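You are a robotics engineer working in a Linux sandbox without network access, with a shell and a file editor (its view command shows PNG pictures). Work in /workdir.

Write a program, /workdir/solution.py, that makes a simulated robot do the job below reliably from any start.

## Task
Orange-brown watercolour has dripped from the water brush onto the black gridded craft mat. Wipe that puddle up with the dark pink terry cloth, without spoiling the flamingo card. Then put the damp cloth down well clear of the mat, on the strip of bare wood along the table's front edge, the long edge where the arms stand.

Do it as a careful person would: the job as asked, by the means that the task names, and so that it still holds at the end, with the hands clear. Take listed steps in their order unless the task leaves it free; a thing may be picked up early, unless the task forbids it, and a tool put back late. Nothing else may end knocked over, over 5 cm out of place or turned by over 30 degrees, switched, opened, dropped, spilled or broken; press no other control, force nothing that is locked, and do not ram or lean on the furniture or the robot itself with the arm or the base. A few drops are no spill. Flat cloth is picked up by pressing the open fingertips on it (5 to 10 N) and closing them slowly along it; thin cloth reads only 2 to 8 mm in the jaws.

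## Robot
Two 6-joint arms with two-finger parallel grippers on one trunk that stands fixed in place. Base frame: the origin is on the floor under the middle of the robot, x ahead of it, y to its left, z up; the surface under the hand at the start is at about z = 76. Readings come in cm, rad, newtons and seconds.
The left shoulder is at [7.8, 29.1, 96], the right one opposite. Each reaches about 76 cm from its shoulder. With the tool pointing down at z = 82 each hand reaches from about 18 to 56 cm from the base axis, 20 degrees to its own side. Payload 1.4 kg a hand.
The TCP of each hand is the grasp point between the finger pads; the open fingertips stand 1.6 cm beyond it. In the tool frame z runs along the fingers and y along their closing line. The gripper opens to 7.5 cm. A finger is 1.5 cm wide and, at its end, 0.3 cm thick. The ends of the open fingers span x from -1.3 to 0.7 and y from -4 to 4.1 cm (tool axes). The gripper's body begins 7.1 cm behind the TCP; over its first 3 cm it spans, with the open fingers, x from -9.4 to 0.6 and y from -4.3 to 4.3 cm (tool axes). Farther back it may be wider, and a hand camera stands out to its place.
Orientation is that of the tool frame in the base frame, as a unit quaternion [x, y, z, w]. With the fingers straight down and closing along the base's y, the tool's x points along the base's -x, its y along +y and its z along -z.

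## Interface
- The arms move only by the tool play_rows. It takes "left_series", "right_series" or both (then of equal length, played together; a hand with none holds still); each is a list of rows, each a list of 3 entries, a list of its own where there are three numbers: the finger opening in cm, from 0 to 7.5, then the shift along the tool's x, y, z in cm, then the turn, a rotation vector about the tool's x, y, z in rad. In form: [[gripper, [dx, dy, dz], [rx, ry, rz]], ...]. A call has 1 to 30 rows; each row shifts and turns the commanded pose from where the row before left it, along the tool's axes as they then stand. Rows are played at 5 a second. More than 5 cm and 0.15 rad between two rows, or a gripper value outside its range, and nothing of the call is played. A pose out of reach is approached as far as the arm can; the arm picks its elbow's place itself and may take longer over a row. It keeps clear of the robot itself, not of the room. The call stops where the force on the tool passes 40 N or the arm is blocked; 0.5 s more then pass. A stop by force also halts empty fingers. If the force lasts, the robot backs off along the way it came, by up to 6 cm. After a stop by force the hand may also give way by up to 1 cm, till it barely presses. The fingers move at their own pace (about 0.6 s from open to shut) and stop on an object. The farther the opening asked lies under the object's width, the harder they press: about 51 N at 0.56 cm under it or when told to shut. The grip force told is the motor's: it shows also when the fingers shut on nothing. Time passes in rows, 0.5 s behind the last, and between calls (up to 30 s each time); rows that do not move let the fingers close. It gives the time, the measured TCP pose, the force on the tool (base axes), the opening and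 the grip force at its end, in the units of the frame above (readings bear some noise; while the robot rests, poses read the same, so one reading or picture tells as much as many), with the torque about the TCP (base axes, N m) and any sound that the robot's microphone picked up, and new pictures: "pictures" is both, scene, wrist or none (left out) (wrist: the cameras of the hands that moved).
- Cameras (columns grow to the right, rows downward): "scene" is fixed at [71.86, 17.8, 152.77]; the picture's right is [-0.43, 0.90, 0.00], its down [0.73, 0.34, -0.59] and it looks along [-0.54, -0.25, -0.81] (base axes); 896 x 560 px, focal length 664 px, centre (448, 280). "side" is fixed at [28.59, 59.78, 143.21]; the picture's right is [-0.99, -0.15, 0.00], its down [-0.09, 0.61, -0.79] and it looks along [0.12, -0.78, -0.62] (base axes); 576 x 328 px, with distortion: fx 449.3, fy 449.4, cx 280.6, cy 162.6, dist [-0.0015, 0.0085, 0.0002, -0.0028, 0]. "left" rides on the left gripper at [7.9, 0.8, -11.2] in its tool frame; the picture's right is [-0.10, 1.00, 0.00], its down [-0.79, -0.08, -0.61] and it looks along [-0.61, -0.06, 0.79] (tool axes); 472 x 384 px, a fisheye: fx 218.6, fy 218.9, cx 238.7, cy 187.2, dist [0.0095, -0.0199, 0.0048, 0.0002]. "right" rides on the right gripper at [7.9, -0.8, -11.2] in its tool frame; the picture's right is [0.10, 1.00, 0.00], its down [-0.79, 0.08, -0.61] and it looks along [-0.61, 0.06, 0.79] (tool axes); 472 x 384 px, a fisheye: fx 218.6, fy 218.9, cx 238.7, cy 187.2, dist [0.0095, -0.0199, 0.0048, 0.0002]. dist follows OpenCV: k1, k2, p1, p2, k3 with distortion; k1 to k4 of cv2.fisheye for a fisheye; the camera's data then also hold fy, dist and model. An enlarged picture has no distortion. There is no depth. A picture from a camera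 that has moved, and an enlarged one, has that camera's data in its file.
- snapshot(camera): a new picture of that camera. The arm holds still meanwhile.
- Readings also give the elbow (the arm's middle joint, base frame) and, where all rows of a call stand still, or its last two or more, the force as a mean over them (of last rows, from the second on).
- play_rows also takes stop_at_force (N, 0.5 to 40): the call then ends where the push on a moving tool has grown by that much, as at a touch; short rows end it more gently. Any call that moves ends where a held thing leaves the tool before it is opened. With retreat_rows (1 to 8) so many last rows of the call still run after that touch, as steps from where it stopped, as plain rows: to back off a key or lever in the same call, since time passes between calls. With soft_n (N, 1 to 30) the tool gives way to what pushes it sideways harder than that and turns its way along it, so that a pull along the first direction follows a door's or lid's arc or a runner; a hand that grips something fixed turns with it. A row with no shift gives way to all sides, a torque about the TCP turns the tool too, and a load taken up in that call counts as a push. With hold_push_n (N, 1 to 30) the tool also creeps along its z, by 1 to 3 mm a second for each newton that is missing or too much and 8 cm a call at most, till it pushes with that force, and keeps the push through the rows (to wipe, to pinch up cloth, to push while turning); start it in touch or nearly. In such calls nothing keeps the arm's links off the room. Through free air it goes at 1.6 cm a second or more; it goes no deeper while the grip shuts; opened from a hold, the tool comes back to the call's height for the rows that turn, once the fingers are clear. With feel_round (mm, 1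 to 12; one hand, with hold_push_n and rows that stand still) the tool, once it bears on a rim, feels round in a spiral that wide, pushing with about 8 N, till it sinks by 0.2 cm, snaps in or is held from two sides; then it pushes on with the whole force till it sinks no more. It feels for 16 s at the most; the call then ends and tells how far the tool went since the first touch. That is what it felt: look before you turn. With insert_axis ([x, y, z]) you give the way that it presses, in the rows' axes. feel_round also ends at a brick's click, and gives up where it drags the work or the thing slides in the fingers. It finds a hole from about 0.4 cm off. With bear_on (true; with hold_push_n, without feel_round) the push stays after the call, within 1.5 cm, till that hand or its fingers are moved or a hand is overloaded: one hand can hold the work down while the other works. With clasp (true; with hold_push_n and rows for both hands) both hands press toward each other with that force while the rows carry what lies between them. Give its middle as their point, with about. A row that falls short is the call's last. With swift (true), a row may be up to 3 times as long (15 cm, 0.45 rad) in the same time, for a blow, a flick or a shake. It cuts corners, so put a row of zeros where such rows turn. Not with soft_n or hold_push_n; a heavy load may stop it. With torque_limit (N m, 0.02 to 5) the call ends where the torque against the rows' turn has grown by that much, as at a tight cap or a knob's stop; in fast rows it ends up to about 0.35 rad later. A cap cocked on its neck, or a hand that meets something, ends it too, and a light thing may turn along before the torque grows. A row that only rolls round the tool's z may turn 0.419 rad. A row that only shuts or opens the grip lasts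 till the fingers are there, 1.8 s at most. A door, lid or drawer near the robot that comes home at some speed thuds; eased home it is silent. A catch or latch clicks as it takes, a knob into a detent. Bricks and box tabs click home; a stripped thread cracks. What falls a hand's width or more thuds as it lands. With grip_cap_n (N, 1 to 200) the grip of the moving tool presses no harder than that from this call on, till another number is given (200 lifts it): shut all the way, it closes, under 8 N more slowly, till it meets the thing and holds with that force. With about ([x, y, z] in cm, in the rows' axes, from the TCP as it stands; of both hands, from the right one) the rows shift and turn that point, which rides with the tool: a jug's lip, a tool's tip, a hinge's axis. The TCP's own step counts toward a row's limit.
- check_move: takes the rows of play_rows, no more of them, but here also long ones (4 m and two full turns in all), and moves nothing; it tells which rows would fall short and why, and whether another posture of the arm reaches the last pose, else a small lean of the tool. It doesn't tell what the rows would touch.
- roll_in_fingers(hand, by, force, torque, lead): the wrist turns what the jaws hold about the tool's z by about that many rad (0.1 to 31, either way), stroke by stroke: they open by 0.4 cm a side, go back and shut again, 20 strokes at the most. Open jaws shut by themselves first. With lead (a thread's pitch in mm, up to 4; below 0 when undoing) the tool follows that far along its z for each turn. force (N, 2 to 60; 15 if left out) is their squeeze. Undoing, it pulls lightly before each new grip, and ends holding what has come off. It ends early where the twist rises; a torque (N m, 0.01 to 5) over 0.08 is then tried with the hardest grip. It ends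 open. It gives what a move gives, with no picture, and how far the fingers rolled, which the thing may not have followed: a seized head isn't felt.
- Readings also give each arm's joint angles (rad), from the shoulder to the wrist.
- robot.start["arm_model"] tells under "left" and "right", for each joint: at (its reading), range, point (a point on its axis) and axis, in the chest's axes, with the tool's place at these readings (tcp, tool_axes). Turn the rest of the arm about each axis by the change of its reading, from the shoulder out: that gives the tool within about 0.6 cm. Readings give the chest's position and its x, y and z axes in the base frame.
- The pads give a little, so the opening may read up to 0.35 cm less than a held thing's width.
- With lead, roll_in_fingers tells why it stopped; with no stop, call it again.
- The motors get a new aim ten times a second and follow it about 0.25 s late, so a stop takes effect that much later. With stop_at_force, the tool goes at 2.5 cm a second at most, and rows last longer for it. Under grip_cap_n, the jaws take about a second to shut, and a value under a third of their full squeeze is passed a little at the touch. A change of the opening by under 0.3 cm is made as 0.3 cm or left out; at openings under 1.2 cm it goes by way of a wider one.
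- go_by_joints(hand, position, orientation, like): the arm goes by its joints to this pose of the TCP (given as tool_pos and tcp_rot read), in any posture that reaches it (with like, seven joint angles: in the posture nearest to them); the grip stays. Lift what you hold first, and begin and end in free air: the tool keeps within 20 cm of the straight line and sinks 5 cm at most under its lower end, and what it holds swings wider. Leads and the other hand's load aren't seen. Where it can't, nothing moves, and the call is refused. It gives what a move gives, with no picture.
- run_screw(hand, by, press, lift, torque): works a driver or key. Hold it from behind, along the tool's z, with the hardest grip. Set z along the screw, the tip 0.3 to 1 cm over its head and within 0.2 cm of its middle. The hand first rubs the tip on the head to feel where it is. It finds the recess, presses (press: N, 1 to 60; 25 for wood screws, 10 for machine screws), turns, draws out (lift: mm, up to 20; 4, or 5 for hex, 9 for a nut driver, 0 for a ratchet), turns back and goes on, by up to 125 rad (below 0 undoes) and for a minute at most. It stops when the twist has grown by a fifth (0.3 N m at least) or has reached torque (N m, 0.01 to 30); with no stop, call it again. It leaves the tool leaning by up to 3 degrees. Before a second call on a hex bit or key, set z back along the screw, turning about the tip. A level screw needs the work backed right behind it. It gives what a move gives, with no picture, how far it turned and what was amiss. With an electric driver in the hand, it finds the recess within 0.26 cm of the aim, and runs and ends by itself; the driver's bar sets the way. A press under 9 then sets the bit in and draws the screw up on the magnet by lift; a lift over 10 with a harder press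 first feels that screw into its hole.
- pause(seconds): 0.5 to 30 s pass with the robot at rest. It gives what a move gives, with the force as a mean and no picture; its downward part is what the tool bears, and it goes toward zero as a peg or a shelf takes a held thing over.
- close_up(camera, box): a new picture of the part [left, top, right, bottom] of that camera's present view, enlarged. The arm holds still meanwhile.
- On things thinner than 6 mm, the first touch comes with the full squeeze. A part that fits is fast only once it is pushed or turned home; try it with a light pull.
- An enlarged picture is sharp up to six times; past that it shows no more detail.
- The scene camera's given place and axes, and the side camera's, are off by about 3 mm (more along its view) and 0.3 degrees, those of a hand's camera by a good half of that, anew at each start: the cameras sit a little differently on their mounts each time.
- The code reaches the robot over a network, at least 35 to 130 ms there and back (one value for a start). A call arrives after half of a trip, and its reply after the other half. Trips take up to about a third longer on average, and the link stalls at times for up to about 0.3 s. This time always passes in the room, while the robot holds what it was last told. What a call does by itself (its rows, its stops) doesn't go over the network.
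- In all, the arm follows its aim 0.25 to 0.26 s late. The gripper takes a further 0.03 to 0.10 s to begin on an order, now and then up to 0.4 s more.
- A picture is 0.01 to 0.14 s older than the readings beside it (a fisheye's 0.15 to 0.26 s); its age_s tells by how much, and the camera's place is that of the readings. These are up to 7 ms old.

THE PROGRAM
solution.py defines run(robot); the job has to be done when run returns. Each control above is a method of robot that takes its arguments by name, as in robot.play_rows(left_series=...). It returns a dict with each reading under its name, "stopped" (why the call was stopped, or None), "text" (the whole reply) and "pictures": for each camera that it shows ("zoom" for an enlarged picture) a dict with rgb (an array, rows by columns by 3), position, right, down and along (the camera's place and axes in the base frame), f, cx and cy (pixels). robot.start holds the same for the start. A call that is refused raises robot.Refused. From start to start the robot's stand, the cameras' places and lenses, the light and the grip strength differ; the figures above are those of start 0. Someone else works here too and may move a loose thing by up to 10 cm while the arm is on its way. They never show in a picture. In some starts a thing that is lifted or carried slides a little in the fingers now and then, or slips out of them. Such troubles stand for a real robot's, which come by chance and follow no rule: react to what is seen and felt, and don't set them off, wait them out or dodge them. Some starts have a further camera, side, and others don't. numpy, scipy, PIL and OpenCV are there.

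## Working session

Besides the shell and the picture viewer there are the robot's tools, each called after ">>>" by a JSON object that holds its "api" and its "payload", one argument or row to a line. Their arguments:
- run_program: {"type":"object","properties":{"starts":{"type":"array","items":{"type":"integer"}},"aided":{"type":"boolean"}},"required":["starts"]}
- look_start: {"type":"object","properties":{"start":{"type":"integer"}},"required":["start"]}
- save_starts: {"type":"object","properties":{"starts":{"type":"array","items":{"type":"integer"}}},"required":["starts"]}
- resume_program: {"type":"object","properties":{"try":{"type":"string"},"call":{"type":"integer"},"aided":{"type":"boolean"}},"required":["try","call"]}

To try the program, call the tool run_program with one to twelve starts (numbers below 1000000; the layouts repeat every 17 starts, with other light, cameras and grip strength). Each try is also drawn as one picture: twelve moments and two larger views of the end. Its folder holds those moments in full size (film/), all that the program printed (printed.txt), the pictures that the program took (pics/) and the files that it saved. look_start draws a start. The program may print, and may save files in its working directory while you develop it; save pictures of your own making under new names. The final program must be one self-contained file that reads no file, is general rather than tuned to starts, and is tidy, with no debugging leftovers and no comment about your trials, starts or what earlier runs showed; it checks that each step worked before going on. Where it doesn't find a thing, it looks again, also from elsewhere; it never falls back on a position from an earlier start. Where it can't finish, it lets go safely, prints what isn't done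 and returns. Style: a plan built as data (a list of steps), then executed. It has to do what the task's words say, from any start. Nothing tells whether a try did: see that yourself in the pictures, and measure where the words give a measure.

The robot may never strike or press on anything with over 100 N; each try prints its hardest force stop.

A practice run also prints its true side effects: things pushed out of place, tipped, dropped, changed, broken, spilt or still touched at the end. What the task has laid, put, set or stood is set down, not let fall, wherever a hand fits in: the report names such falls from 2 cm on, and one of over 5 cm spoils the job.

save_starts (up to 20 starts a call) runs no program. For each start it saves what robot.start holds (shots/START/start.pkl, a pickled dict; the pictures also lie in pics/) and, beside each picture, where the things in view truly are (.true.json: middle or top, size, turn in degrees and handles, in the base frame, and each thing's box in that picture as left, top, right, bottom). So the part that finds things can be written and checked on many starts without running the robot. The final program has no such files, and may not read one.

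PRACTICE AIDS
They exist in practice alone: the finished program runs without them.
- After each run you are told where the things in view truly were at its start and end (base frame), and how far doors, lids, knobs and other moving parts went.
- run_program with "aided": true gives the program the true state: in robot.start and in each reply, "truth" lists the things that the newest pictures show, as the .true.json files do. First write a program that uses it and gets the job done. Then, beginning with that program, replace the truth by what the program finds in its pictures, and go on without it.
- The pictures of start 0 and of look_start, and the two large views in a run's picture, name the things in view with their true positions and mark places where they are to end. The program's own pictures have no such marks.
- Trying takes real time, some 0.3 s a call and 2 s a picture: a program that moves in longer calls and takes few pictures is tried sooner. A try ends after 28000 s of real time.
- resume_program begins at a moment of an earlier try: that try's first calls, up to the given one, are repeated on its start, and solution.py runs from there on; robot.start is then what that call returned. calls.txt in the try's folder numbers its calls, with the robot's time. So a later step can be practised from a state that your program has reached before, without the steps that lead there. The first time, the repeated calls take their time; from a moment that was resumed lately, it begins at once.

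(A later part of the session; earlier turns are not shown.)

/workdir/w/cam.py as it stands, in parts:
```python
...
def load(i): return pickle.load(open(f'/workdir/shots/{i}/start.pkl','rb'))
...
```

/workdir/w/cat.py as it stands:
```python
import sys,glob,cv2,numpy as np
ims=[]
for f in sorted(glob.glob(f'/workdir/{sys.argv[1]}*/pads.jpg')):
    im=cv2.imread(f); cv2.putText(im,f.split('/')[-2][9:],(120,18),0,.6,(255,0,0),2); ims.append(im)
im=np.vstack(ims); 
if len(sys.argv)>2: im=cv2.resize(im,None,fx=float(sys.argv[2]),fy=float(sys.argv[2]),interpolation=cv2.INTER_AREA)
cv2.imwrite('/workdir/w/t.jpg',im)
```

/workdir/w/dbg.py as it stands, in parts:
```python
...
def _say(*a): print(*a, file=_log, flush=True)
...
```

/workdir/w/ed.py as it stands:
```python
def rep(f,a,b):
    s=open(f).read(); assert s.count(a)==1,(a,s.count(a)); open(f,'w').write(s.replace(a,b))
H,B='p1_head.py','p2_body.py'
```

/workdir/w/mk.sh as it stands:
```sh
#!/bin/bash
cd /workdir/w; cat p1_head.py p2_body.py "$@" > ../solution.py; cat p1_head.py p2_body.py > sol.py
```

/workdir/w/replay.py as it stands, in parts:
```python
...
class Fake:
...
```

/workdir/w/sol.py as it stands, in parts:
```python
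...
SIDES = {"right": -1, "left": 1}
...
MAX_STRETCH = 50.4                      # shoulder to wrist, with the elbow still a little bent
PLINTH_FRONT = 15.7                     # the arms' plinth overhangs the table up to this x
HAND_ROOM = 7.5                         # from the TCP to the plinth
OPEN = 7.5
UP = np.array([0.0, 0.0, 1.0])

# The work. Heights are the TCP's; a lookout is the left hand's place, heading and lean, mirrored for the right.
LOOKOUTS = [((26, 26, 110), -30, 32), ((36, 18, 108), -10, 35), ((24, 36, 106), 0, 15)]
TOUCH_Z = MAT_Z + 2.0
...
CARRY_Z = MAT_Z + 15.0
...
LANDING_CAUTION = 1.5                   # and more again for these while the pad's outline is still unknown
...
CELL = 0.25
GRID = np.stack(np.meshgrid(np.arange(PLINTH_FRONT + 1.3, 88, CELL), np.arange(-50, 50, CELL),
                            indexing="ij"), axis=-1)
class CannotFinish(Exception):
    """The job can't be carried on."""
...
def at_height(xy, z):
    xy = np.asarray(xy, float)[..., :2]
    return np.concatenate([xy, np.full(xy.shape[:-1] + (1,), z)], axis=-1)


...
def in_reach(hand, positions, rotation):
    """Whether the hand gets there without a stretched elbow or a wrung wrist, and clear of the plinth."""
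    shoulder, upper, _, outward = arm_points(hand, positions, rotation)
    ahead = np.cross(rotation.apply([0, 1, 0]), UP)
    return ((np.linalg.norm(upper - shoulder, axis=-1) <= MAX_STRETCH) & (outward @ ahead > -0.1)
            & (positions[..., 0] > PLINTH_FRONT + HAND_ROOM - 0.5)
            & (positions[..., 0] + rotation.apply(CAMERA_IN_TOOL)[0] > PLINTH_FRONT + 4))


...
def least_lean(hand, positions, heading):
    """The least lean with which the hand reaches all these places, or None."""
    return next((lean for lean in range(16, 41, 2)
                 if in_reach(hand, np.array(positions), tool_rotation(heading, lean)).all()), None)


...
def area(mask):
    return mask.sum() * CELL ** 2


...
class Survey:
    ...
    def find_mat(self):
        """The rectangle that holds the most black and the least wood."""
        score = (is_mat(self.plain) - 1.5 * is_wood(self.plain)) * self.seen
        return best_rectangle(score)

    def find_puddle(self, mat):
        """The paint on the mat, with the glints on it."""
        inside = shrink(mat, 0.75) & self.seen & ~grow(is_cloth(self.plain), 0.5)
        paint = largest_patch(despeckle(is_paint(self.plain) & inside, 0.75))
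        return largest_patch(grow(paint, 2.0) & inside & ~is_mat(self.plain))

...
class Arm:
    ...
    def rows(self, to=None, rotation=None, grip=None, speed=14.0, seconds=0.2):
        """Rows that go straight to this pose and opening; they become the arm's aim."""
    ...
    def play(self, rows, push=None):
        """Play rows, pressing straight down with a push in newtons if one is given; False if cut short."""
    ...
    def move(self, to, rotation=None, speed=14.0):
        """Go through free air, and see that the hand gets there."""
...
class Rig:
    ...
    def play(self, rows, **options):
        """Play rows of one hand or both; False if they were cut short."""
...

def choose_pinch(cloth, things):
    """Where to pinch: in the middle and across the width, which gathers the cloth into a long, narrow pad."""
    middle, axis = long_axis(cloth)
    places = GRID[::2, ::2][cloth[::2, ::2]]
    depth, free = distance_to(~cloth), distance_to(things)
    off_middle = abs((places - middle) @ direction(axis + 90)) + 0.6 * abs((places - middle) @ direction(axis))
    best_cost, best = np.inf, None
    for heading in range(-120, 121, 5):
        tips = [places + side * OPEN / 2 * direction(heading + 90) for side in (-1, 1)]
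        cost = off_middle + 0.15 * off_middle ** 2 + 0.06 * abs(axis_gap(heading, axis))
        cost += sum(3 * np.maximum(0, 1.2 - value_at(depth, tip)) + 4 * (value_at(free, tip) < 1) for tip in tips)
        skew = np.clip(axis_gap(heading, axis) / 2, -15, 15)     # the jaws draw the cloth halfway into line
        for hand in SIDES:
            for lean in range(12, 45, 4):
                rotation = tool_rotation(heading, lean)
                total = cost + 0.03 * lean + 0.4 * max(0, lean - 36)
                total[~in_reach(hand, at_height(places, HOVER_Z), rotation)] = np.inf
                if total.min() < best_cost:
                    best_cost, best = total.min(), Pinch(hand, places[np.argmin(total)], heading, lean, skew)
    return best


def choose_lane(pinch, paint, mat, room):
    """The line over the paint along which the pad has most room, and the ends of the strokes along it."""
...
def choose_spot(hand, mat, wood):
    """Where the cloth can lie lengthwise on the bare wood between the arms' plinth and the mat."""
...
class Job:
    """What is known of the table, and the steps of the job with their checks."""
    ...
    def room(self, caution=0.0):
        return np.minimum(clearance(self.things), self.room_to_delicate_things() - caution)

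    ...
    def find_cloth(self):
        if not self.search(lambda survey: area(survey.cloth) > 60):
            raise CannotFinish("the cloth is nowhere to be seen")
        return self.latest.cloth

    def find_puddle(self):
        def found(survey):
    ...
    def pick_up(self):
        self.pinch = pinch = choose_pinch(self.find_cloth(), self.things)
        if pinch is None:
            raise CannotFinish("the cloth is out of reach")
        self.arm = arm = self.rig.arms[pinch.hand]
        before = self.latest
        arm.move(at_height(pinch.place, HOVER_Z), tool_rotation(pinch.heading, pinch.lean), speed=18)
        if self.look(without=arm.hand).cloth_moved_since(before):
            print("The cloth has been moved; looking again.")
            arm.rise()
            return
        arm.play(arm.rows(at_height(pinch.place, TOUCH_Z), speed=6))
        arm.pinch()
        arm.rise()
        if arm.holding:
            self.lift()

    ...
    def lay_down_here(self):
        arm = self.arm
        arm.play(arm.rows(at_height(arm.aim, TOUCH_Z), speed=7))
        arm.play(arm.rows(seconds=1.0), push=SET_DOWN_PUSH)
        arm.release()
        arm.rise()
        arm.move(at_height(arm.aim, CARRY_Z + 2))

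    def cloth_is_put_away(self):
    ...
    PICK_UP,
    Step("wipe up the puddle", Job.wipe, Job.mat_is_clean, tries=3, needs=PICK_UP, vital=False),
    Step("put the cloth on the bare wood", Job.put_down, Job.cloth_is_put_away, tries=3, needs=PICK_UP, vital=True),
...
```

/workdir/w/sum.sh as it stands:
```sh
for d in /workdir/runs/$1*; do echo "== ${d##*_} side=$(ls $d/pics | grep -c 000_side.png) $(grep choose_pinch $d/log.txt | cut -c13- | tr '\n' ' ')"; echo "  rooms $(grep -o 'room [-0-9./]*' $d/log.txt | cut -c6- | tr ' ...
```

>>> {"api": "run_program", "payload": {
  "starts": [7,9,10,11],
  "aided": true
}}

```text
start 7: the program ran to its end; ended at 181 s after 146 calls; force stops 0; side effects: none; picture: runs/015_start7/film.png
truly, at the start (base frame, cm): terry cloth middle [54.4, -6.8, 77.2], its own corners [[55.6, 2.7, 76.8], [52.9, -11.9, 76.8], [53.1, -20.2, 77.2], [50.4, 0.9, 78.1]], 52% lying open; table front strip top [22.5, 3.0, 76.0], turned -90.0 degrees; water brush middle [41.4, 8.1, 77.2], turned 147.0 degrees; brush head middle [47.0, 12.2, 77.2], turned 151.0 degrees; pen cap middle [44.6, 20.0, 77.1], turned -103.0 degrees; pen cap middle [45.6, 21.1, 77.1], turned 74.0 degrees; blank white card middle [41.7, -16.6, 76.5], its own corners [[37.5, -22.2, 76.5], [45.7, -22.3, 76.5], [45.9, -11.0, 76.5], [37.7, -10.9, 76.5]], 100% lying open; pen cap middle [43.6, 24.6, 77.1], turned -105.0 degrees; pen cap middle [46.0, 22.5, 77.1], turned -95.0 degrees; flamingo card middle [51.9, 10.2, 76.5], its own corners [[45.7, 13.5, 76.5], [46.8, 5.4, 76.5], [58.0, 6.9, 76.5], [56.9, 15.0, 76.5]], 100% lying open; pen cap middle [45.3, 25.4, 77.1], turned 72.0 degrees; melon brush pen middle [49.9, 18.6, 77.0], turned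 -103.0 degrees; harbour brush pen middle [48.9, 23.0, 77.0], turned -105.0 degrees; rosehip brush pen middle [50.9, 19.7, 77.0], turned 74.0 degrees; foxglove brush pen middle [51.3, 21.0, 77.0], turned -95.0 degrees; lagoon brush pen middle [50.6, 23.8, 77.0], turned 72.0 degrees
truly, at the end (base frame, cm): terry cloth middle [24.5, 3.5, 78.1], its own corners [[22.8, 9.8, 76.3], [22.3, 0.0, 76.3], [22.7, -4.6, 76.3], [19.9, 8.1, 77.7]], 27% lying open; table front strip top [22.5, 3.0, 76.0], turned -90.0 degrees; sponge middle [43.0, -32.5, 77.6]; pen cap middle [43.6, 24.6, 77.1], turned -105.0 degrees; blank white card middle [41.7, -16.6, 76.5], its own corners [[37.5, -22.2, 76.5], [45.7, -22.3, 76.5], [45.9, -11.0, 76.5], [37.7, -10.9, 76.5]], 100% lying open; pen cap middle [45.3, 25.4, 77.1], turned 72.0 degrees; pen cap middle [44.6, 20.0, 77.1], turned -103.0 degrees; pen cap middle [45.6, 21.1, 77.1], turned 74.0 degrees; pen cap middle [46.0, 22.5, 77.1], turned -95.0 degrees; blue card middle [43.5, 38.5, 76.0], its own corners [[37.6, 42.2, 76.0], [38.1, 34.0, 76.0], [49.4, 34.8, 76.0], [48.9, 43.0, 76.0]], 100% lying open; water brush middle [41.4, 8.1, 77.2], turned 147.0 degrees; harbour brush pen middle [48.9, 23.0, 77.0], turned -105.0 degrees; brush head middle [47.0, 12.2, 77.2], turned 151.0 degrees; lagoon brush pen middle [50.6, 23.8, 77.0], turned 72.0 degrees; melon brush pen middle [49.9, 18.6, 77.0], turned -103.0 degrees; rosehip brush pen middle [50.9, 19.7, 77.0], turned 74.0 degrees
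truly, parts that move: dial turns from 0 (shut) to 355 (open) degrees: 0 at the start, 0 to 0 on the way, 0 at the end
fault (7, -5, -30)
The cloth has been moved; looking again.
Done.

start 9: the program ran to its end; ended at 143 s after 148 calls; force stops 0; side effects: none; picture: runs/015_start9/film.png
truly, at the start (base frame, cm): terry cloth middle [54.4, -1.8, 77.2], its own corners [[55.6, 7.7, 76.8], [52.9, -6.9, 76.8], [53.1, -15.2, 77.2], [50.5, 5.9, 78.1]], 52% lying open; table front strip top [22.5, 8.0, 76.0], turned -90.0 degrees; water brush middle [41.4, 13.1, 77.2], turned 147.0 degrees; blank white card middle [41.7, -11.6, 76.5], its own corners [[37.5, -17.2, 76.5], [45.7, -17.3, 76.5], [45.9, -6.0, 76.5], [37.7, -5.9, 76.5]], 100% lying open; brush head middle [47.0, 17.2, 77.2], turned 151.0 degrees; pen cap middle [44.6, 25.0, 77.1], turned -103.0 degrees; sponge middle [43.0, -27.5, 77.6]; pen cap middle [46.0, 27.5, 77.1], turned -95.0 degrees; pen cap middle [43.6, 29.6, 77.1], turned -105.0 degrees; pen cap middle [45.3, 30.4, 77.1], turned 72.0 degrees; melon brush pen middle [49.9, 23.6, 77.0], turned -103.0 degrees; flamingo card middle [51.9, 15.2, 76.5], its own corners [[45.7, 18.5, 76.5], [46.8, 10.4, 76.5], [58.0, 11.9, 76.5], [56.9, 20.0, 76.5]], 100% lying open; harbour brush pen middle [48.9, 28.0, 77.0], turned -105.0 degrees; rosehip brush pen middle [51.0, 24.7, 77.0], turned 74.0 degrees; foxglove brush pen middle [51.3, 26.0, 77.0], turned -95.0 degrees; lagoon brush pen middle [50.6, 28.8, 77.0], turned 72.0 degrees
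truly, at the end (base frame, cm): terry cloth middle [24.6, 8.1, 78.0], its own corners [[24.1, 9.2, 76.3], [23.2, 4.7, 78.4], [23.2, -2.9, 76.3], [19.6, 15.0, 77.3]], 27% lying open; table front strip top [22.5, 8.0, 76.0], turned -90.0 degrees; sponge middle [43.0, -27.5, 77.6]; pen cap middle [43.6, 29.6, 77.1], turned -105.0 degrees; water brush middle [41.4, 13.1, 77.2], turned 149.0 degrees; pen cap middle [45.3, 30.4, 77.1], turned 72.0 degrees; pen cap middle [46.0, 27.5, 77.1], turned -95.0 degrees; blank white card middle [41.7, -11.6, 76.5], its own corners [[37.5, -17.2, 76.5], [45.7, -17.3, 76.5], [45.9, -6.0, 76.5], [37.7, -5.9, 76.5]], 100% lying open; brush head middle [47.0, 17.2, 77.2], turned 153.0 degrees; harbour brush pen middle [48.9, 28.0, 77.0], turned -105.0 degrees; melon brush pen middle [49.9, 23.6, 77.0], turned -103.0 degrees; lagoon brush pen middle [50.6, 28.8, 77.0], turned 72.0 degrees; rosehip brush pen middle [51.0, 24.7, 77.0], turned 74.0 degrees; foxglove brush pen middle [51.3, 26.0, 77.0], turned -95.0 degrees; blue card middle [43.5, 43.5, 76.0], its own corners [[37.6, 47.2, 76.0], [38.1, 39.0, 76.0], [49.4, 39.8, 76.0], [48.9, 48.0, 76.0]], 100% lying open; flamingo card middle [51.9, 15.2, 76.5], its own corners [[45.7, 18.5, 76.5], [46.8, 10.4, 76.5], [58.0, 11.9, 76.5], [56.9, 20.0, 76.5]], 100% lying open
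truly, parts that move: heat tool switch slides from 0 (shut) to 8 (open) mm: 0 at the start, 0 to 0 on the way, 0 at the end; dial turns from 0 (shut) to 355 (open) degrees: 0 at the start, 0 to 0 on the way, 0 at the end
fault (9, 0, -40)
The cloth has been moved; looking again.
Done.

start 10: the program ran to its end; ended at 127 s after 100 calls; force stops 0; side effects: none; picture: runs/015_start10/film.png
truly, at the start (base frame, cm): terry cloth middle [54.4, -6.8, 77.2], its own corners [[55.6, 2.7, 76.8], [52.9, -11.9, 76.8], [53.1, -20.2, 77.2], [50.4, 0.9, 78.1]], 52% lying open; table front strip top [22.5, 3.0, 76.0], turned -90.0 degrees; water brush middle [41.4, 8.1, 77.2], turned 147.0 degrees; brush head middle [47.0, 12.2, 77.2], turned 151.0 degrees; blank white card middle [41.7, -16.6, 76.5], its own corners [[37.5, -22.2, 76.5], [45.7, -22.3, 76.5], [45.9, -11.0, 76.5], [37.7, -10.9, 76.5]], 100% lying open; flamingo card middle [51.9, 10.2, 76.5], its own corners [[45.7, 13.5, 76.5], [46.8, 5.4, 76.5], [58.0, 6.9, 76.5], [56.9, 15.0, 76.5]], 100% lying open; melon brush pen middle [49.9, 18.6, 77.0], turned -103.0 degrees; harbour brush pen middle [48.9, 23.0, 77.0], turned -105.0 degrees; rosehip brush pen middle [50.9, 19.7, 77.0], turned 74.0 degrees; foxglove brush pen middle [51.3, 21.0, 77.0], turned -95.0 degrees; sponge middle [43.0, -32.5, 77.6]; lagoon brush pen middle [50.6, 23.8, 77.0], turned 72.0 degrees; glass craft mat middle [55.0, 2.9, 76.2], turned -90.0 degrees; ink mixing dish middle [55.5, -28.5, 77.3], turned -90.0 degrees; blue card middle [43.5, 38.5, 76.0], its own corners [[37.6, 42.2, 76.0], [38.1, 34.0, 76.0], [49.4, 34.8, 76.0], [48.9, 43.0, 76.0]], 100% lying open
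truly, at the end (base frame, cm): terry cloth middle [24.5, 12.1, 78.1], its own corners [[23.5, 17.1, 76.3], [17.3, 12.3, 76.3], [26.7, 4.1, 76.3], [19.7, 15.4, 77.9]], 27% lying open; table front strip top [22.5, 3.0, 76.0], turned -90.0 degrees; water brush middle [41.4, 8.1, 77.2], turned 147.0 degrees; pen cap middle [44.6, 20.0, 77.1], turned -103.0 degrees; brush head middle [47.0, 12.2, 77.2], turned 151.0 degrees; pen cap middle [43.6, 24.6, 77.1], turned -105.0 degrees; pen cap middle [45.6, 21.1, 77.1], turned 74.0 degrees; pen cap middle [46.0, 22.5, 77.1], turned -95.0 degrees; pen cap middle [45.3, 25.4, 77.1], turned 72.0 degrees; melon brush pen middle [49.9, 18.6, 77.0], turned -103.0 degrees; harbour brush pen middle [48.9, 23.0, 77.0], turned -105.0 degrees; flamingo card middle [51.9, 10.2, 76.5], its own corners [[45.7, 13.5, 76.5], [46.8, 5.4, 76.5], [58.0, 6.9, 76.5], [56.9, 15.0, 76.5]], 100% lying open; rosehip brush pen middle [50.9, 19.7, 77.0], turned 74.0 degrees; foxglove brush pen middle [51.3, 21.0, 77.0], turned -95.0 degrees; lagoon brush pen middle [50.6, 23.8, 77.0], turned 72.0 degrees; blue card middle [43.5, 38.5, 76.0], its own corners [[37.6, 42.2, 76.0], [38.1, 34.0, 76.0], [49.4, 34.8, 76.0], [48.9, 43.0, 76.0]], 100% lying open
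truly, parts that move: dial turns from 0 (shut) to 355 (open) degrees: 0 at the start, 0 to 0 on the way, 0 at the end
fault (4, -8, 0)
The cloth has been moved; looking again.
Stopped: the right hand does not get to [24. 18. 92.]
The hands could not be taken clear: the right hand does not get to [24. 13. 94.]
Not done: put the cloth on the bare wood

start 11: the program ran to its end; ended at 220 s after 192 calls; force stops 0; side effects: none; picture: runs/015_start11/film.png
truly, at the start (base frame, cm): terry cloth middle [59.4, -1.8, 77.2], its own corners [[60.6, 7.7, 76.8], [57.9, -6.9, 76.8], [58.1, -15.2, 77.2], [55.5, 5.9, 78.1]], 52% lying open; table front strip top [27.5, 8.0, 76.0], turned -90.0 degrees; water brush middle [46.4, 13.1, 77.2], turned 147.0 degrees; brush head middle [52.0, 17.2, 77.2], turned 151.0 degrees; pen cap middle [48.6, 29.6, 77.1], turned -105.0 degrees; melon brush pen middle [54.9, 23.6, 77.0], turned -103.0 degrees; flamingo card middle [56.9, 15.2, 76.5], its own corners [[50.7, 18.5, 76.5], [51.8, 10.3, 76.5], [63.0, 11.9, 76.5], [61.9, 20.0, 76.5]], 100% lying open; harbour brush pen middle [53.9, 28.0, 77.0], turned -105.0 degrees; rosehip brush pen middle [56.0, 24.7, 77.0], turned 74.0 degrees; blank white card middle [46.7, -11.6, 76.5], its own corners [[42.5, -17.2, 76.5], [50.7, -17.3, 76.5], [50.9, -6.0, 76.5], [42.7, -5.9, 76.5]], 100% lying open; foxglove brush pen middle [56.3, 26.0, 77.0], turned -95.0 degrees; lagoon brush pen middle [55.6, 28.7, 77.0], turned 72.0 degrees; sponge middle [48.0, -27.5, 77.6]; glass craft mat middle [60.0, 7.9, 76.2], turned -90.0 degrees; blue card middle [48.5, 43.5, 76.0], its own corners [[42.6, 47.2, 76.0], [43.1, 39.0, 76.0], [54.4, 39.8, 76.0], [53.9, 48.0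, 76.0]], 100% lying open; water brush cap middle [61.0, 36.5, 78.0], turned -90.0 degrees
truly, at the end (base frame, cm): terry cloth middle [25.4, 6.9, 77.8], its own corners [[19.5, 13.6, 76.3], [23.1, -0.7, 76.3], [26.2, -4.0, 76.6], [19.7, 10.3, 79.1]], 33% lying open; table front strip top [27.5, 8.0, 76.0], turned -90.0 degrees; sponge middle [48.0, -27.5, 77.6]; water brush middle [46.4, 13.1, 77.2], turned 147.0 degrees; blank white card middle [46.7, -11.6, 76.5], its own corners [[42.5, -17.2, 76.5], [50.7, -17.3, 76.5], [50.9, -6.0, 76.5], [42.7, -5.9, 76.5]], 100% lying open; brush head middle [52.0, 17.2, 77.2], turned 151.0 degrees; harbour brush pen middle [53.9, 28.0, 77.0], turned -105.0 degrees; blue card middle [48.5, 43.5, 76.0], its own corners [[42.6, 47.2, 76.0], [43.1, 39.0, 76.0], [54.4, 39.8, 76.0], [53.9, 48.0, 76.0]], 100% lying open; melon brush pen middle [54.9, 23.6, 77.0], turned -103.0 degrees
truly, parts that move: heat tool switch slides from 0 (shut) to 8 (open) mm: 0 at the start, 0 to 0 on the way, 0 at the end; dial turns from 0 (shut) to 355 (open) degrees: 0 at the start, 0 to 0 on the way, 0 at the end
fault (6, -3, -30)
The cloth has been moved; looking again.
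Done.
```

```bash
cd /workdir/w; ./mk.sh; bash sum.sh 015 | grep -v "n=10" | sed 's/np.float64//g;s/array//g' | cut -c1-250; python3 cat.py runs/015_start 0.7
```

```text
== start10 side=1  ['right', ([55. , -7.5]), 85, 24, (-0.9315812147341163)]  ['right', ([55. , -7.5]), 85, 24, (-0.9342154650724481)]  ['right', ([ 60., -14.]), 75, 36, (3.413986967137049)] 
  rooms 2.5/1.4/4.0 1.0/1.9/4.5 -0.2/4.4/2.6 0.8/1.0/4.0 -0.8/4.8/3.4 1.5/1.4/3.0 -0.8/4.4/3.6 0.8/1.6/3.5 
  stain max 0.005 [0.0, 0.0, 0.0, 0.0, 0.0] seen 199.1875
  25.1 r n=23 push=5 pos=[55.9, -6.23, 78.53] F=[-4.6, -1.3, 7.4] op=0.91 gf=57.2  
  71.9 r n=23 push=5 pos=[61.92, -13.0, 78.12] F=[-4.0, -0.7, 7.5] op=0.94 gf=56.9  
== start11 side=1  ['right', ([59. , -2.5]), 65, 36, (9.220210879735298)]  ['right', ([59. , -2.5]), 65, 36, (9.249044732514825)]  ['right', ([62.5, -6. ]), 45, 36, (6.755879654233631)] 
  rooms 0.7/6.3/2.5 -0.8/6.2/2.5 3.0/6.7/2.4 -0.2/3.8/3.0 2.8/6.9/3.5 -1.5/5.3/4.0 2.6/7.1/3.8 -0.5/4.2/4.0 1.8/6.6/3.5 1.1/5.2/3.2 1.8/6.4/3.7 0.9/5.5/3.5 2.8/5.2/3.4 0.5/5.7/4.0 2.8/5.3/4.0 1.0/3.1/4.0 2.2/6.3/2.2 1.2/4.0/2.2 1.8/6.3/3.0 -0.5/1.3/4
  stain max 0.056 [7.0, 3.5, 1.1, 0.2, 0.0] seen 182.125
  stain max 0.044 [5.1, 1.8, 0.8, 0.0, 0.0] seen 182.0625
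  stain max 0.007 [0.0, 0.0, 0.0, 0.0, 0.0] seen 182.0625
  28.5 r n=23 push=5 pos=[60.39, -0.68, 78.53] F=[1.6, 0.2, 7.7] op=0.81 gf=44.3  
  80.8 r n=23 push=5 pos=[65.22, -4.37, 78.27] F=[2.7, 1.0, 8.0] op=0.81 gf=45.2  
== start7 side=1  ['right', ([54. , -6.5]), 80, 20, (0.6170197088417311)]  ['right', ([54. , -6.5]), 80, 20, (0.6316149545697556)]  ['right', ([ 61., -11.]), 45, 32, (0.8066939924651066)] 
  rooms -3.4/3.8/4.2 1.2/3.2/4.1 1.0/3.6/3.8 2.2/4.0/4.3 1.0/3.8/4.8 2.2/4.2/4.5 1.0/3.8/4.8 2.5/4.3/4.3 -2.8/2.9/3.6 1.8/2.8/3.5 1.5/4.4/2.8 2.0/2.9/4.0 1.0/4.9/3.8 2.0/3.0/4.2 1.0/4.9/4.0 2.2/2.5/4.7 
  stain max 0.028 [4.2, 0.8, 0.0, 0.0, 0.0] seen 183.5
  stain max 0.020 [2.0, 0.0, 0.0, 0.0, 0.0] seen 183.5
  34.3 r n=23 push=5 pos=[55.08, -5.66, 78.89] F=[-7.7, -3.7, 7.8] op=0.82 gf=40.1  
  86.4 r n=23 push=5 pos=[63.3, -10.11, 78.79] F=[2.5, 0.0, 7.5] op=0.82 gf=41.7  
== start9 side=1  ['right', ([54.5, -2. ]), 85, 32, (-0.11815682229517677)]  ['right', ([54.5, -2. ]), 85, 32, (-0.13872517721401323)]  ['right', ([61.5, -4.5]), 50, 36, (2.1999897289748844)] 
  rooms 0.8/5.2/2.3 0.9/5.2/2.4 2.0/9.6/3.3 -0.5/6.6/3.6 3.8/8.7/3.8 -0.8/6.9/4.1 2.8/9.3/4.9 3.1/5.0/3.7 -0.2/5.9/4.3 0.2/5.5/4.2 3.2/7.4/4.1 1.5/3.5/2.9 3.2/7.6/4.8 0.8/3.9/3.4 3.8/6.8/3.8 1.5/3.5/2.9 
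  stain max 0.173 [33.6, 19.6, 13.6, 9.6, 5.0] seen 189.25
  stain max 0.015 [1.5, 0.0, 0.0, 0.0, 0.0] seen 189.25
  16.4 r n=23 push=5 pos=[54.98, -1.0, 78.77] F=[-0.4, -0.3, 8.2] op=0.91 gf=58.2  
  54.1 r n=23 push=5 pos=[62.9, -3.28, 78.74] F=[2.9, 1.3, 7.6] op=1.03 gf=47.3  
```

View /workdir/w/t.jpg

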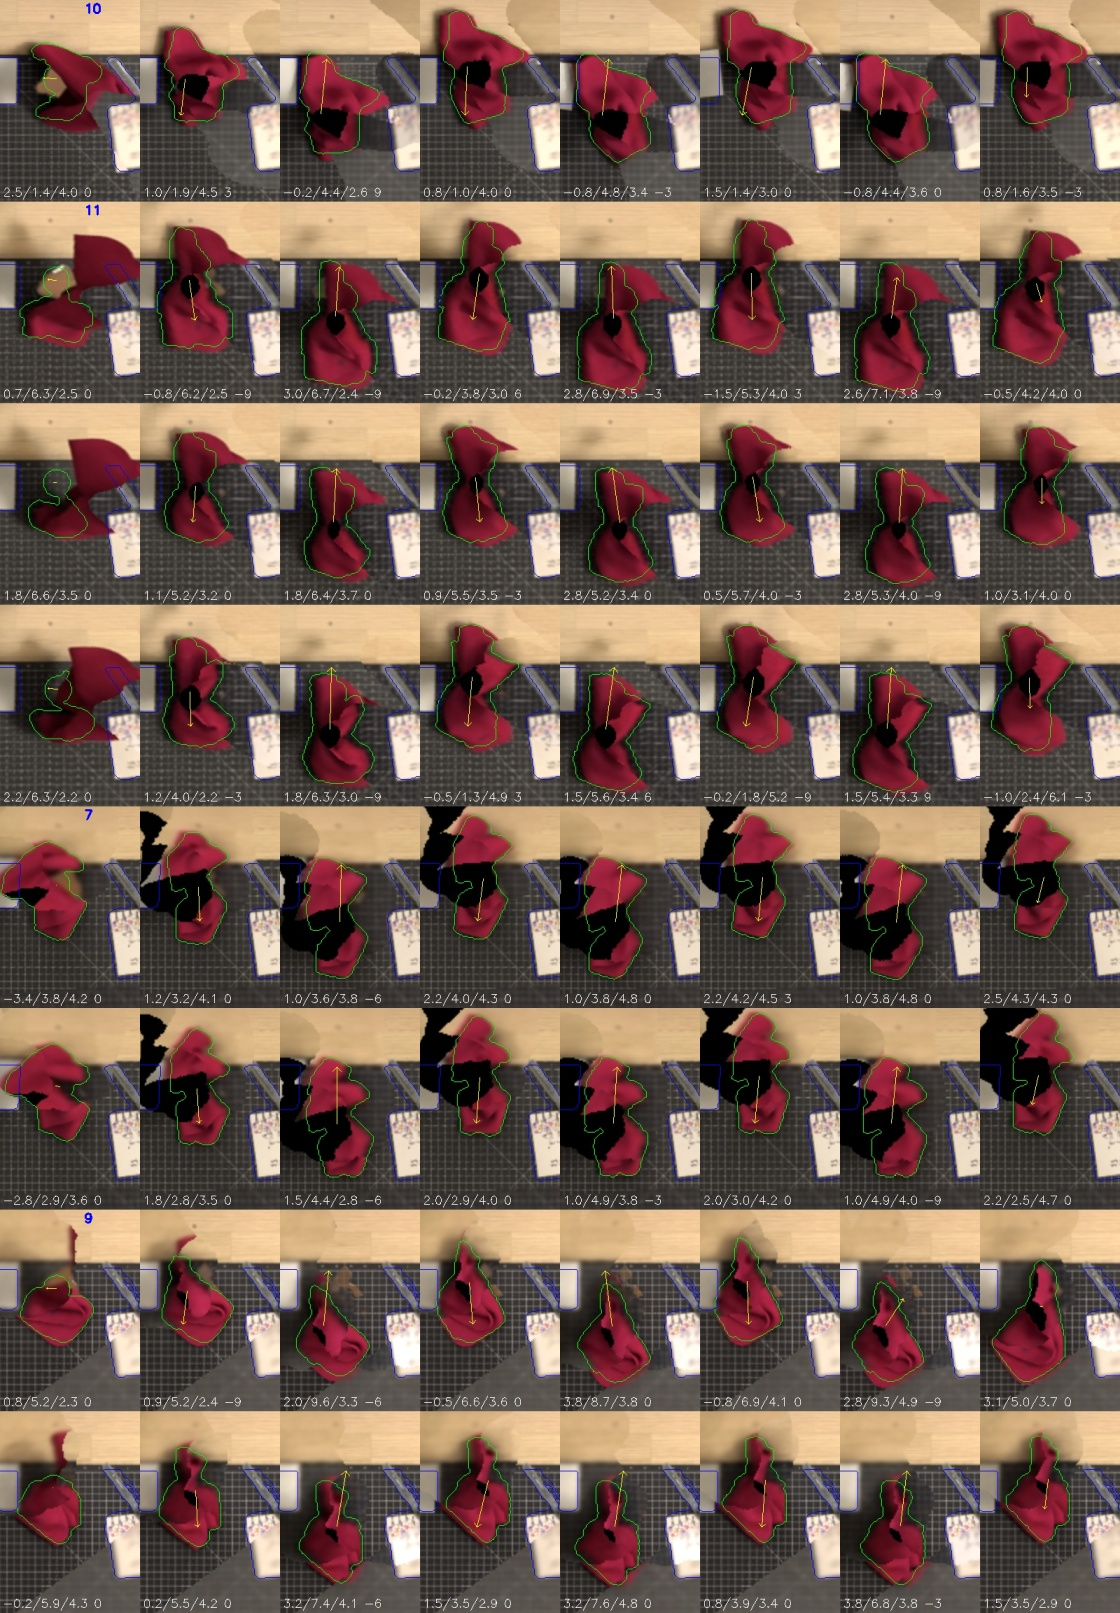

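```bash
cd /workdir/runs/015_start10; grep -v "cloth \[" log.txt | tail -19 | cut -c1-300; python3 -c "
import pickle
for r in pickle.load(open('readings.pkl','rb'))[-9:]:
    print(r['t'],[l[:260] for l in r['text'].split('\n') if l.startswith('right hand')], r['left_tool_pos'])
"
```

```text
stroke from [48.4 -6.9] wanted [-9.5  6.3] chosen [-9.9  0.9] 0 room -0.8/4.4/3.6 pad area 186.5 [ 37.2 -11.2] [57.   2.2]
104.1 r n=9 push=None pos=[40.08, -5.74, 79.02] F=[5.9, 2.3, 1.9] op=0.88 gf=56.1  
stroke from [40.1 -5.7] wanted [5.4 1.5] chosen [ 5.3 -0.1] -3 room 0.8/1.6/3.5 pad area 190.3125 [ 29.8 -10.2] [50.  4.]
106.5 r n=6 push=None pos=[45.2, -6.26, 79.09] F=[-2.8, -0.3, 3.5] op=0.88 gf=56.4  
108.1 r n=5 push=None pos=[44.85, -6.13, 85.2] F=[0.8, 0.6, -3.1] op=0.88 gf=56.6  
109.5 r n=4 push=None pos=[44.9, -6.08, 90.67] F=[-0.6, -0.1, -3.3] op=0.88 gf=55.9  
choose_spot [array([23.5, 13. ]), np.float64(90.0), 16]
111.4 r n=6 push=None pos=[29.78, -5.43, 91.36] F=[3.6, 3.8, 1.2] op=0.88 gf=56.7  
114.8 r n=14 push=None pos=[24.62, 11.95, 91.55] F=[-2.4, -5.0, -1.4] op=0.88 gf=55.2  
stain max 0.005 [0.0, 0.0, 0.0, 0.0, 0.0] seen 199.1875
choose_spot [array([23.5, 18. ]), np.float64(90.0), 18]
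116.4 r n=2 push=None pos=[24.61, 11.95, 91.55] F=[-2.3, -4.7, -1.3] op=0.88 gf=55.6  
117.3 r n=3 push=None pos=[24.61, 11.96, 91.55] F=[-2.3, -5.8, -1.8] op=0.88 gf=54.8  
119.9 r n=10 push=None pos=[24.68, 12.76, 79.49] F=[0.0, -1.8, 4.9] op=0.88 gf=55.3  
121.5 r n=5 push=2 pos=[24.72, 12.79, 79.38] F=[-0.8, -0.1, 5.7] op=0.88 gf=55.5  
123.7 r n=8 push=None pos=[24.41, 12.66, 79.33] F=[0.3, -1.7, 0.7] op=4.44 gf=0.0  
125.3 r n=5 push=None pos=[23.9, 12.57, 86.13] F=[0.0, -0.5, -2.7] op=4.44 gf=0.1  
126.2 r n=3 push=None pos=[23.97, 12.68, 87.73] F=[-0.4, 0.0, -2.2] op=4.44 gf=0.1  
127.0 r n=3 push=None pos=[23.98, 12.73, 87.88] F=[2.1, 5.0, -0.8] op=4.44 gf=0.0  
114.8 ['right hand out of reach, approached as far as the arm can: row 14 (row 14: the arm would meet the other arm; short by 1.4 cm and 0.105 rad)'] [26.1, 26.09, 109.89]
116.4 ['right hand out of reach, approached as far as the arm can: row 1 (row 1: the arm would meet the other arm; short by 2.4 cm and 0.017 rad)'] [26.1, 26.09, 109.89]
117.3 ['right hand out of reach, approached as far as the arm can: row 1 (row 1: the arm would meet the other arm; short by 2.0 cm and 0.052 rad)'] [26.1, 26.09, 109.89]
119.9 [] [26.1, 26.09, 109.89]
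121.5 [] [26.1, 26.09, 109.89]
123.7 [] [26.1, 26.09, 109.9]
125.3 [] [26.1, 26.09, 109.9]
126.2 ['right hand out of reach, approached as far as the arm can: row 1 (row 1: the arm would meet the other arm; short by 0.6 cm and 0.0 rad)'] [26.1, 26.09, 109.9]
127.0 ['right hand out of reach, approached as far as the arm can: row 1 (row 1: the arm would meet the other arm; short by 1.8 cm and 0.0 rad)'] [26.1, 26.09, 109.9]
```

View /workdir/runs/015_start10/maps.jpg

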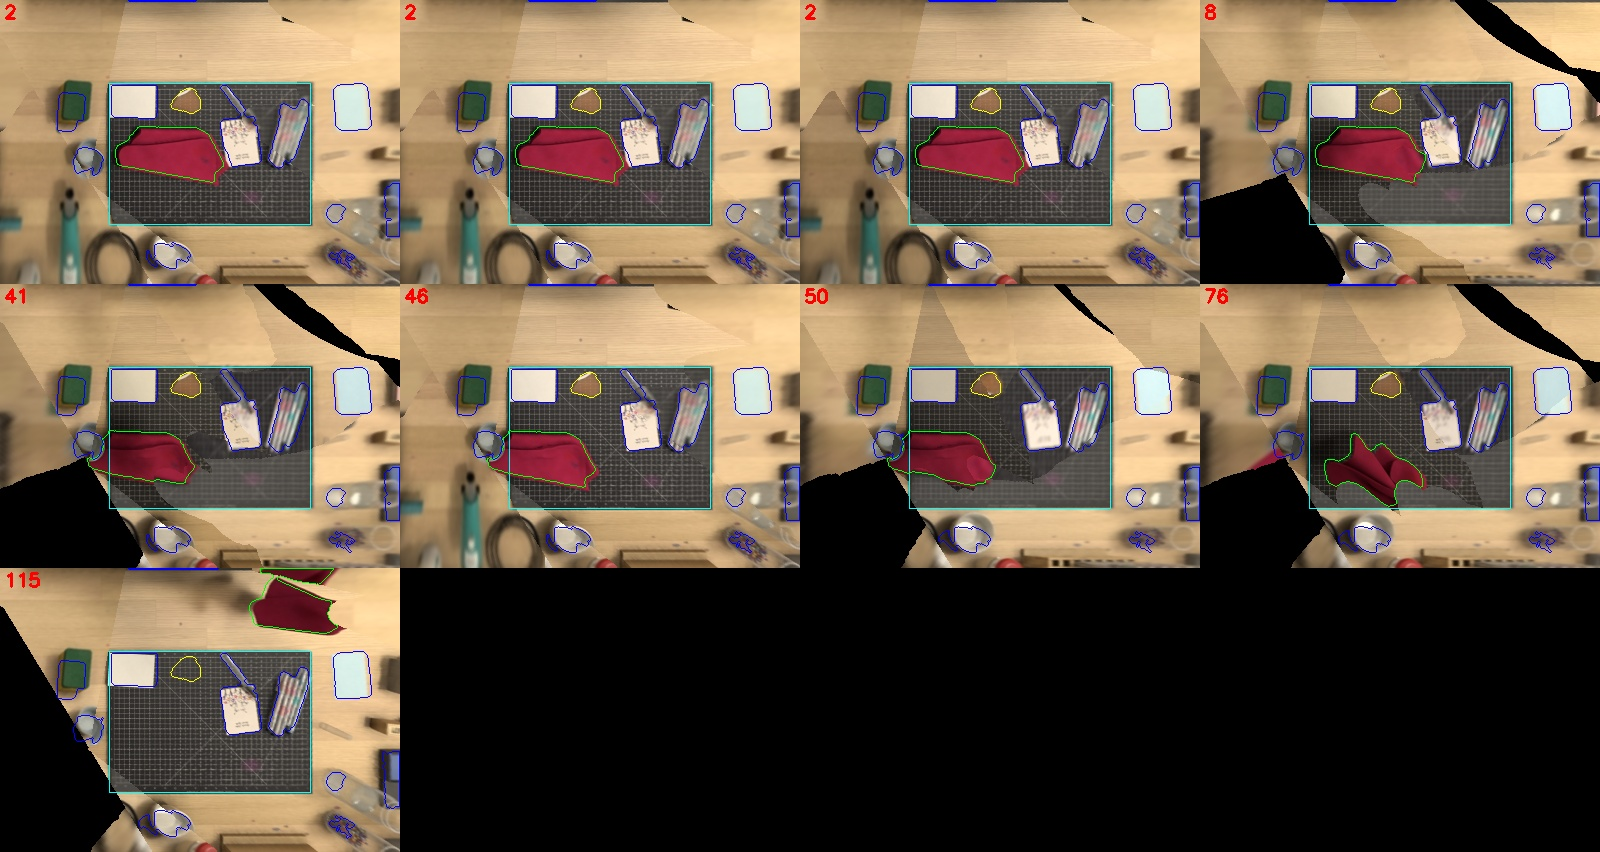

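```bash
cd /workdir/w; python3 - <<'EOF'
import json,glob,pickle
t=json.load(open(glob.glob('../shots/0/**/*scene.true.json',recursive=True)[0]))
print([x for x in (t if isinstance(t,list) else sum([v for v in t.values() if isinstance(v,list)],[])) if 'strip' in str(x)])
for f in sorted(glob.glob('../runs/0[01]*/readings.pkl')):
    n=[(r['t'],l[55:130]) for r in pickle.load(open(f,'rb')) for l in r.get('text','').split('\n') if 'out of reach' in l]
    if n and f>'../runs/009': print(f[8:19],n[:3])
from ed import *
rep(H,'((36, 18, 108), -10, 35)','((34, 30, 108), -20, 35)')
rep(H,'OPEN = 7.5\n','HANDS_APART = 20.0                      # from the working hand to the waiting one, seen from above\nOPEN = 7.5\n')
rep(H,'''    """Whether the hand gets there without a stretched elbow or a wrung wrist, and clear of the plinth."""
''','''    """Whether the hand gets there with no stretched elbow or wrung wrist, clear of the plinth and the other hand."""
''')
rep(H,'''    return ((np.linalg.norm(upper - shoulder, axis=-1) <= MAX_STRETCH) & (outward @ ahead > -0.1)
''','''    waiting = np.array([(x, -SIDES[hand] * y) for (x, y, _), _, _ in LOOKOUTS])
    return ((np.linalg.norm(upper - shoulder, axis=-1) <= MAX_STRETCH) & (outward @ ahead > -0.1)
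            & (np.linalg.norm(positions[..., None, :2] - waiting, axis=-1).min(axis=-1) > HANDS_APART)
''')
rep(H,'np.arange(PLINTH_FRONT + 1.3, 88, CELL)','np.arange(PLINTH_FRONT + 3.3, 88, CELL)')
rep(B,'def choose_pinch(cloth, things):','def choose_pinch(hands, cloth, things):')
rep(B,'''        for hand in SIDES:
            for lean in range(12, 45, 4):''','''        for hand in hands:
            for lean in range(12, 45, 4):''')
rep(B,'''        self.pinch = pinch = choose_pinch(self.find_cloth(), self.things)
        if pinch is None:
            raise CannotFinish("the cloth is out of reach")
''','''        over_puddle = at_height(GRID[self.puddle].mean(axis=0), CARRY_Z)
        hands = [hand for hand in SIDES if least_lean(hand, [over_puddle], 0) is not None]
        self.pinch = pinch = choose_pinch(hands, self.find_cloth(), self.things)
        if pinch is None:
            raise CannotFinish("no hand reaches both the cloth and the puddle")
''')
rep(B,'''        arm.move(at_height(arm.aim, CARRY_Z + 2))
''','''        arm.play(arm.rows(at_height(arm.aim, CARRY_Z + 2)))
''')
rep(B,'Job.mat_is_clean, tries=3','Job.mat_is_clean, tries=4')
EOF
./mk.sh; cat > pc.py <<'EOF'
# offline: perception and choices on the first lookout survey of every logged run
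import sys,glob,os,numpy as np
from replay import Fake
from sol import *
np.set_printoptions(precision=1,suppress=True)
for d in sorted(sum((glob.glob(f'/workdir/runs/{a}*') for a in sys.argv[1:]),[])):
    if not os.path.exists(d+'/readings.pkl'): continue
    out=[]
    for drop in ((),('side',)):
        j=Job(Fake(d,drop)); j.find_puddle(); c=j.find_cloth()
        hands=[h for h in SIDES if least_lean(h,[at_height(GRID[j.puddle].mean(0),CARRY_Z)],0)]
        p=choose_pinch(hands,c,j.things); l=choose_lane(p,j.paint,j.mat,j.room(LANDING_CAUTION)); s=choose_spot(p.hand,j.mat,j.wood)
        out+=[p.hand[0],p.place,p.heading,l.start,l.heading,s.place,'|']
    print(d[-7:],*out,flush=True)
EOF
python3 pc.py 009 010 013 015
```

```text
[{'name': 'table front strip', 'top': [22.5, 8.0, 76.0], 'size': [120.0, 23.0], 'yaw': -90.0}]
013_start8/ [(46.7, "an: row 10 (row 10: the arm can't take that pose from this posture; short b")]
015_start10 [(42.9, "an: row 4 (row 4: the arm can't take that pose from this posture; short by "), (114.8, 'an: row 14 (row 14: the arm would meet the other arm; short by 1.4 cm and 0'), (116.4, 'an: row 1 (row 1: the arm would meet the other arm; short by 2.4 cm and 0.0')]
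015_start11 [(49.5, "an: row 5 (row 5: the arm can't take that pose from this posture; short by ")]
015_start7/ [(52.2, "an: row 5 (row 5: the arm can't take that pose from this posture; short by ")]
015_start9/ [(34.6, "an: row 5 (row 5: the arm can't take that pose from this posture; short by ")]
start25 r [60. -2.] 55 [47.5  0.8] -4 [27.  6.] | r [59.5 -2.5] 60 [47.5  0.8] -4 [26.5  6. ] |
start27 r [54.  -7.5] 85 [41.4 -4.6] -4 [23.5  2. ] | r [54.  -7.5] 85 [41.4 -4.9] -4 [23.5  2. ] |
start28 r [59.5 -2. ] 60 [47.  1.] -4 [26.5  6. ] | r [59.5 -2. ] 60 [47.  1.] -4 [26.  5.] |
start29 r [54. -7.] 85 [41.2 -4.9] -2 [23.5  3. ] | r [54. -7.] 85 [41.2 -4.9] -2 [23.5  2. ] |
start30 r [59. -2.] 65 [46.5  1.2] -4 [25.5  6. ] | r [59. -2.] 65 [46.5  1.2] -4 [25.5  6. ] |
start34 r [54. -2.] 80 [41.4  1.4] -4 [23.5  6. ] | r [54. -2.] 80 [41.4  0.9] -2 [23.5  6. ] |
start35 r [55.  -7.5] 85 [42.4 -5.3] -2 [23.5  2. ] | r [55.  -7.5] 85 [42.4 -5.3] -2 [23.5  2. ] |
start37 r [55.  -2.5] 85 [42.1  0.3] -4 [23.5  6. ] | r [54.5 -1.5] 80 [42.1  0.8] -4 [23.5  6. ] |
start28 r [59.5 -2. ] 60 [46.9  0.8] -6 [26.5  6. ] | r [59.5 -2. ] 60 [47.  1.] -4 [26.  5.] |
start31 r [60.  -1.5] 50 [47.4  0.9] -2 [26.5  6. ] | r [60.  -1.5] 50 [47.4  0.9] -2 [26.5  6. ] |
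start32 r [59. -2.] 65 [46.7  1. ] -4 [26.5  6. ] | r [59. -2.] 65 [46.7  1.3] -8 [26.  5.] |
start33 r [60. -2.] 55 [47.2  0.2] -2 [26.5  6. ] | r [59.5 -2. ] 60 [46.9  0.5] -6 [26.5  6. ] |
start36 r [59.5 -2. ] 60 [46.8  0.7] -4 [26.5  6. ] | r [59. -2.] 65 [46.8  0.9] -4 [26.5  6. ] |
start38 r [54. -7.] 85 [41.7 -4.7] -2 [23.5  2. ] | r [54.  -7.5] 85 [41.7 -4.5] -4 [23.5  3. ] |
start40 r [54.5 -2. ] 85 [42.1  0.8] -4 [23.5  6. ] | r [54.5 -2.5] 90 [42.1  0.8] -4 [23.5  6. ] |
start41 r [54. -7.] 80 [41.7 -4. ] -4 [23.5  3. ] | r [54.  -7.5] 85 [41.3 -4.8] -2 [23.5  2. ] |
_start0 r [54.5 -1.5] 85 [41.8  0.7] -4 [23.5  6. ] | r [54. -2.] 85 [41.8  0.7] -2 [23.5  6. ] |
_start1 r [54. -7.] 85 [40.9 -4.1] -2 [23.5  3. ] | r [53.5 -7. ] 85 [40.8 -4.1] -6 [23.5  3. ] |
_start2 r [59.5 -1.5] 55 [46.7  1.4] -4 [26.  5.] | r [59.5 -1.5] 55 [46.7  1.4] -6 [26.  5.] |
_start4 r [54.  -6.5] 85 [41.5 -3.8] -2 [23.5  2. ] | r [54.  -6.5] 85 [41.5 -3.8] -4 [23.5  2. ] |Traceback (most recent call last):
  File "/workdir/w/pc.py", line 10, in <module>
    j=Job(Fake(d,drop)); j.find_puddle(); c=j.find_cloth()
                         ~~~~~~~~~~~~~^^
  File "/workdir/w/sol.py", line 725, in find_puddle
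    self.search(found)
    ~~~~~~~~~~~^^^^^^^
  File "/workdir/w/sol.py", line 706, in search
    if found(self.look()):
             ~~~~~~~~~^^
  File "/workdir/w/sol.py", line 680, in look
    self.latest = Survey(self.rig.views(without), self.latest)
                         ~~~~~~~~~~~~~~^^^^^^^^^
  File "/workdir/w/sol.py", line 563, in views
    return {name: View(self.picture(name), self.balls()) for name in self.cameras if name != without}
                       ~~~~~~~~~~~~^^^^^^
  File "/workdir/w/sol.py", line 560, in picture
    return self.robot.snapshot(camera=camera)["pictures"][camera]
           ~~~~~~~~~~~~~~~~~~~^^^^^^^^^^^^^^^
  File "/workdir/w/replay.py", line 15, in snapshot
    def snapshot(s,camera): return s.pic(camera)
                                   ~~~~~^^^^^^^^
  File "/workdir/w/replay.py", line 12, in pic
    if not s.p or not s.p[0].endswith(c+'.png'): raise s.Refused(f'replay differs {c} {s.p[:1]}')
                                                 ^^^^^^^^^^^^^^^^^^^^^^^^^^^^^^^^^^^^^^^^^^^^^^^^
replay.Fake.Refused: replay differs side ['/workdir/runs/013_start5/pics/003_right.png']
```

```bash
cd /workdir/w; python3 pc.py 015; cat > f4.py <<'EOF'
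_search = Job.search
def _s2(self, found):
    n = [0]; _last['k'] = _last.get('k', 0) + 1; skip = 2 if _last['k'] != 2 else 1
    def f(s):
        n[0] += 1
        if n[0] <= skip:
            m = s.find_mat(); _say('lookout', n[0], area(m), area(s.find_puddle(m)), area(s.cloth)); return False
        return found(s)
    return _search(self, f)
Job.search = _s2
EOF
./mk.sh dbg.py f4.py
```

```text
start10 r [55.  -7.5] 85 [42.2 -4.6] -4 [23.5  3. ] | r [55.  -7.5] 85 [42.2 -4.6] -4 [23.5  3. ] |
start11 r [59.  -2.5] 65 [46.6  0.5] -2 [26.5  6. ] | r [59.  -2.5] 65 [46.5  0.5] -4 [26.5  6. ] |
_start7 r [54.  -6.5] 80 [41.  -4.5] -2 [23.5  3. ] | r [53.5 -7. ] 85 [41.  -4.2] -4 [23.5  3. ] |
_start9 r [54.5 -2. ] 85 [41.8  0.2] -2 [23.5  6. ] | r [54.5 -2.5] 85 [41.9  0.7] 4 [23.5  6. ] |
```

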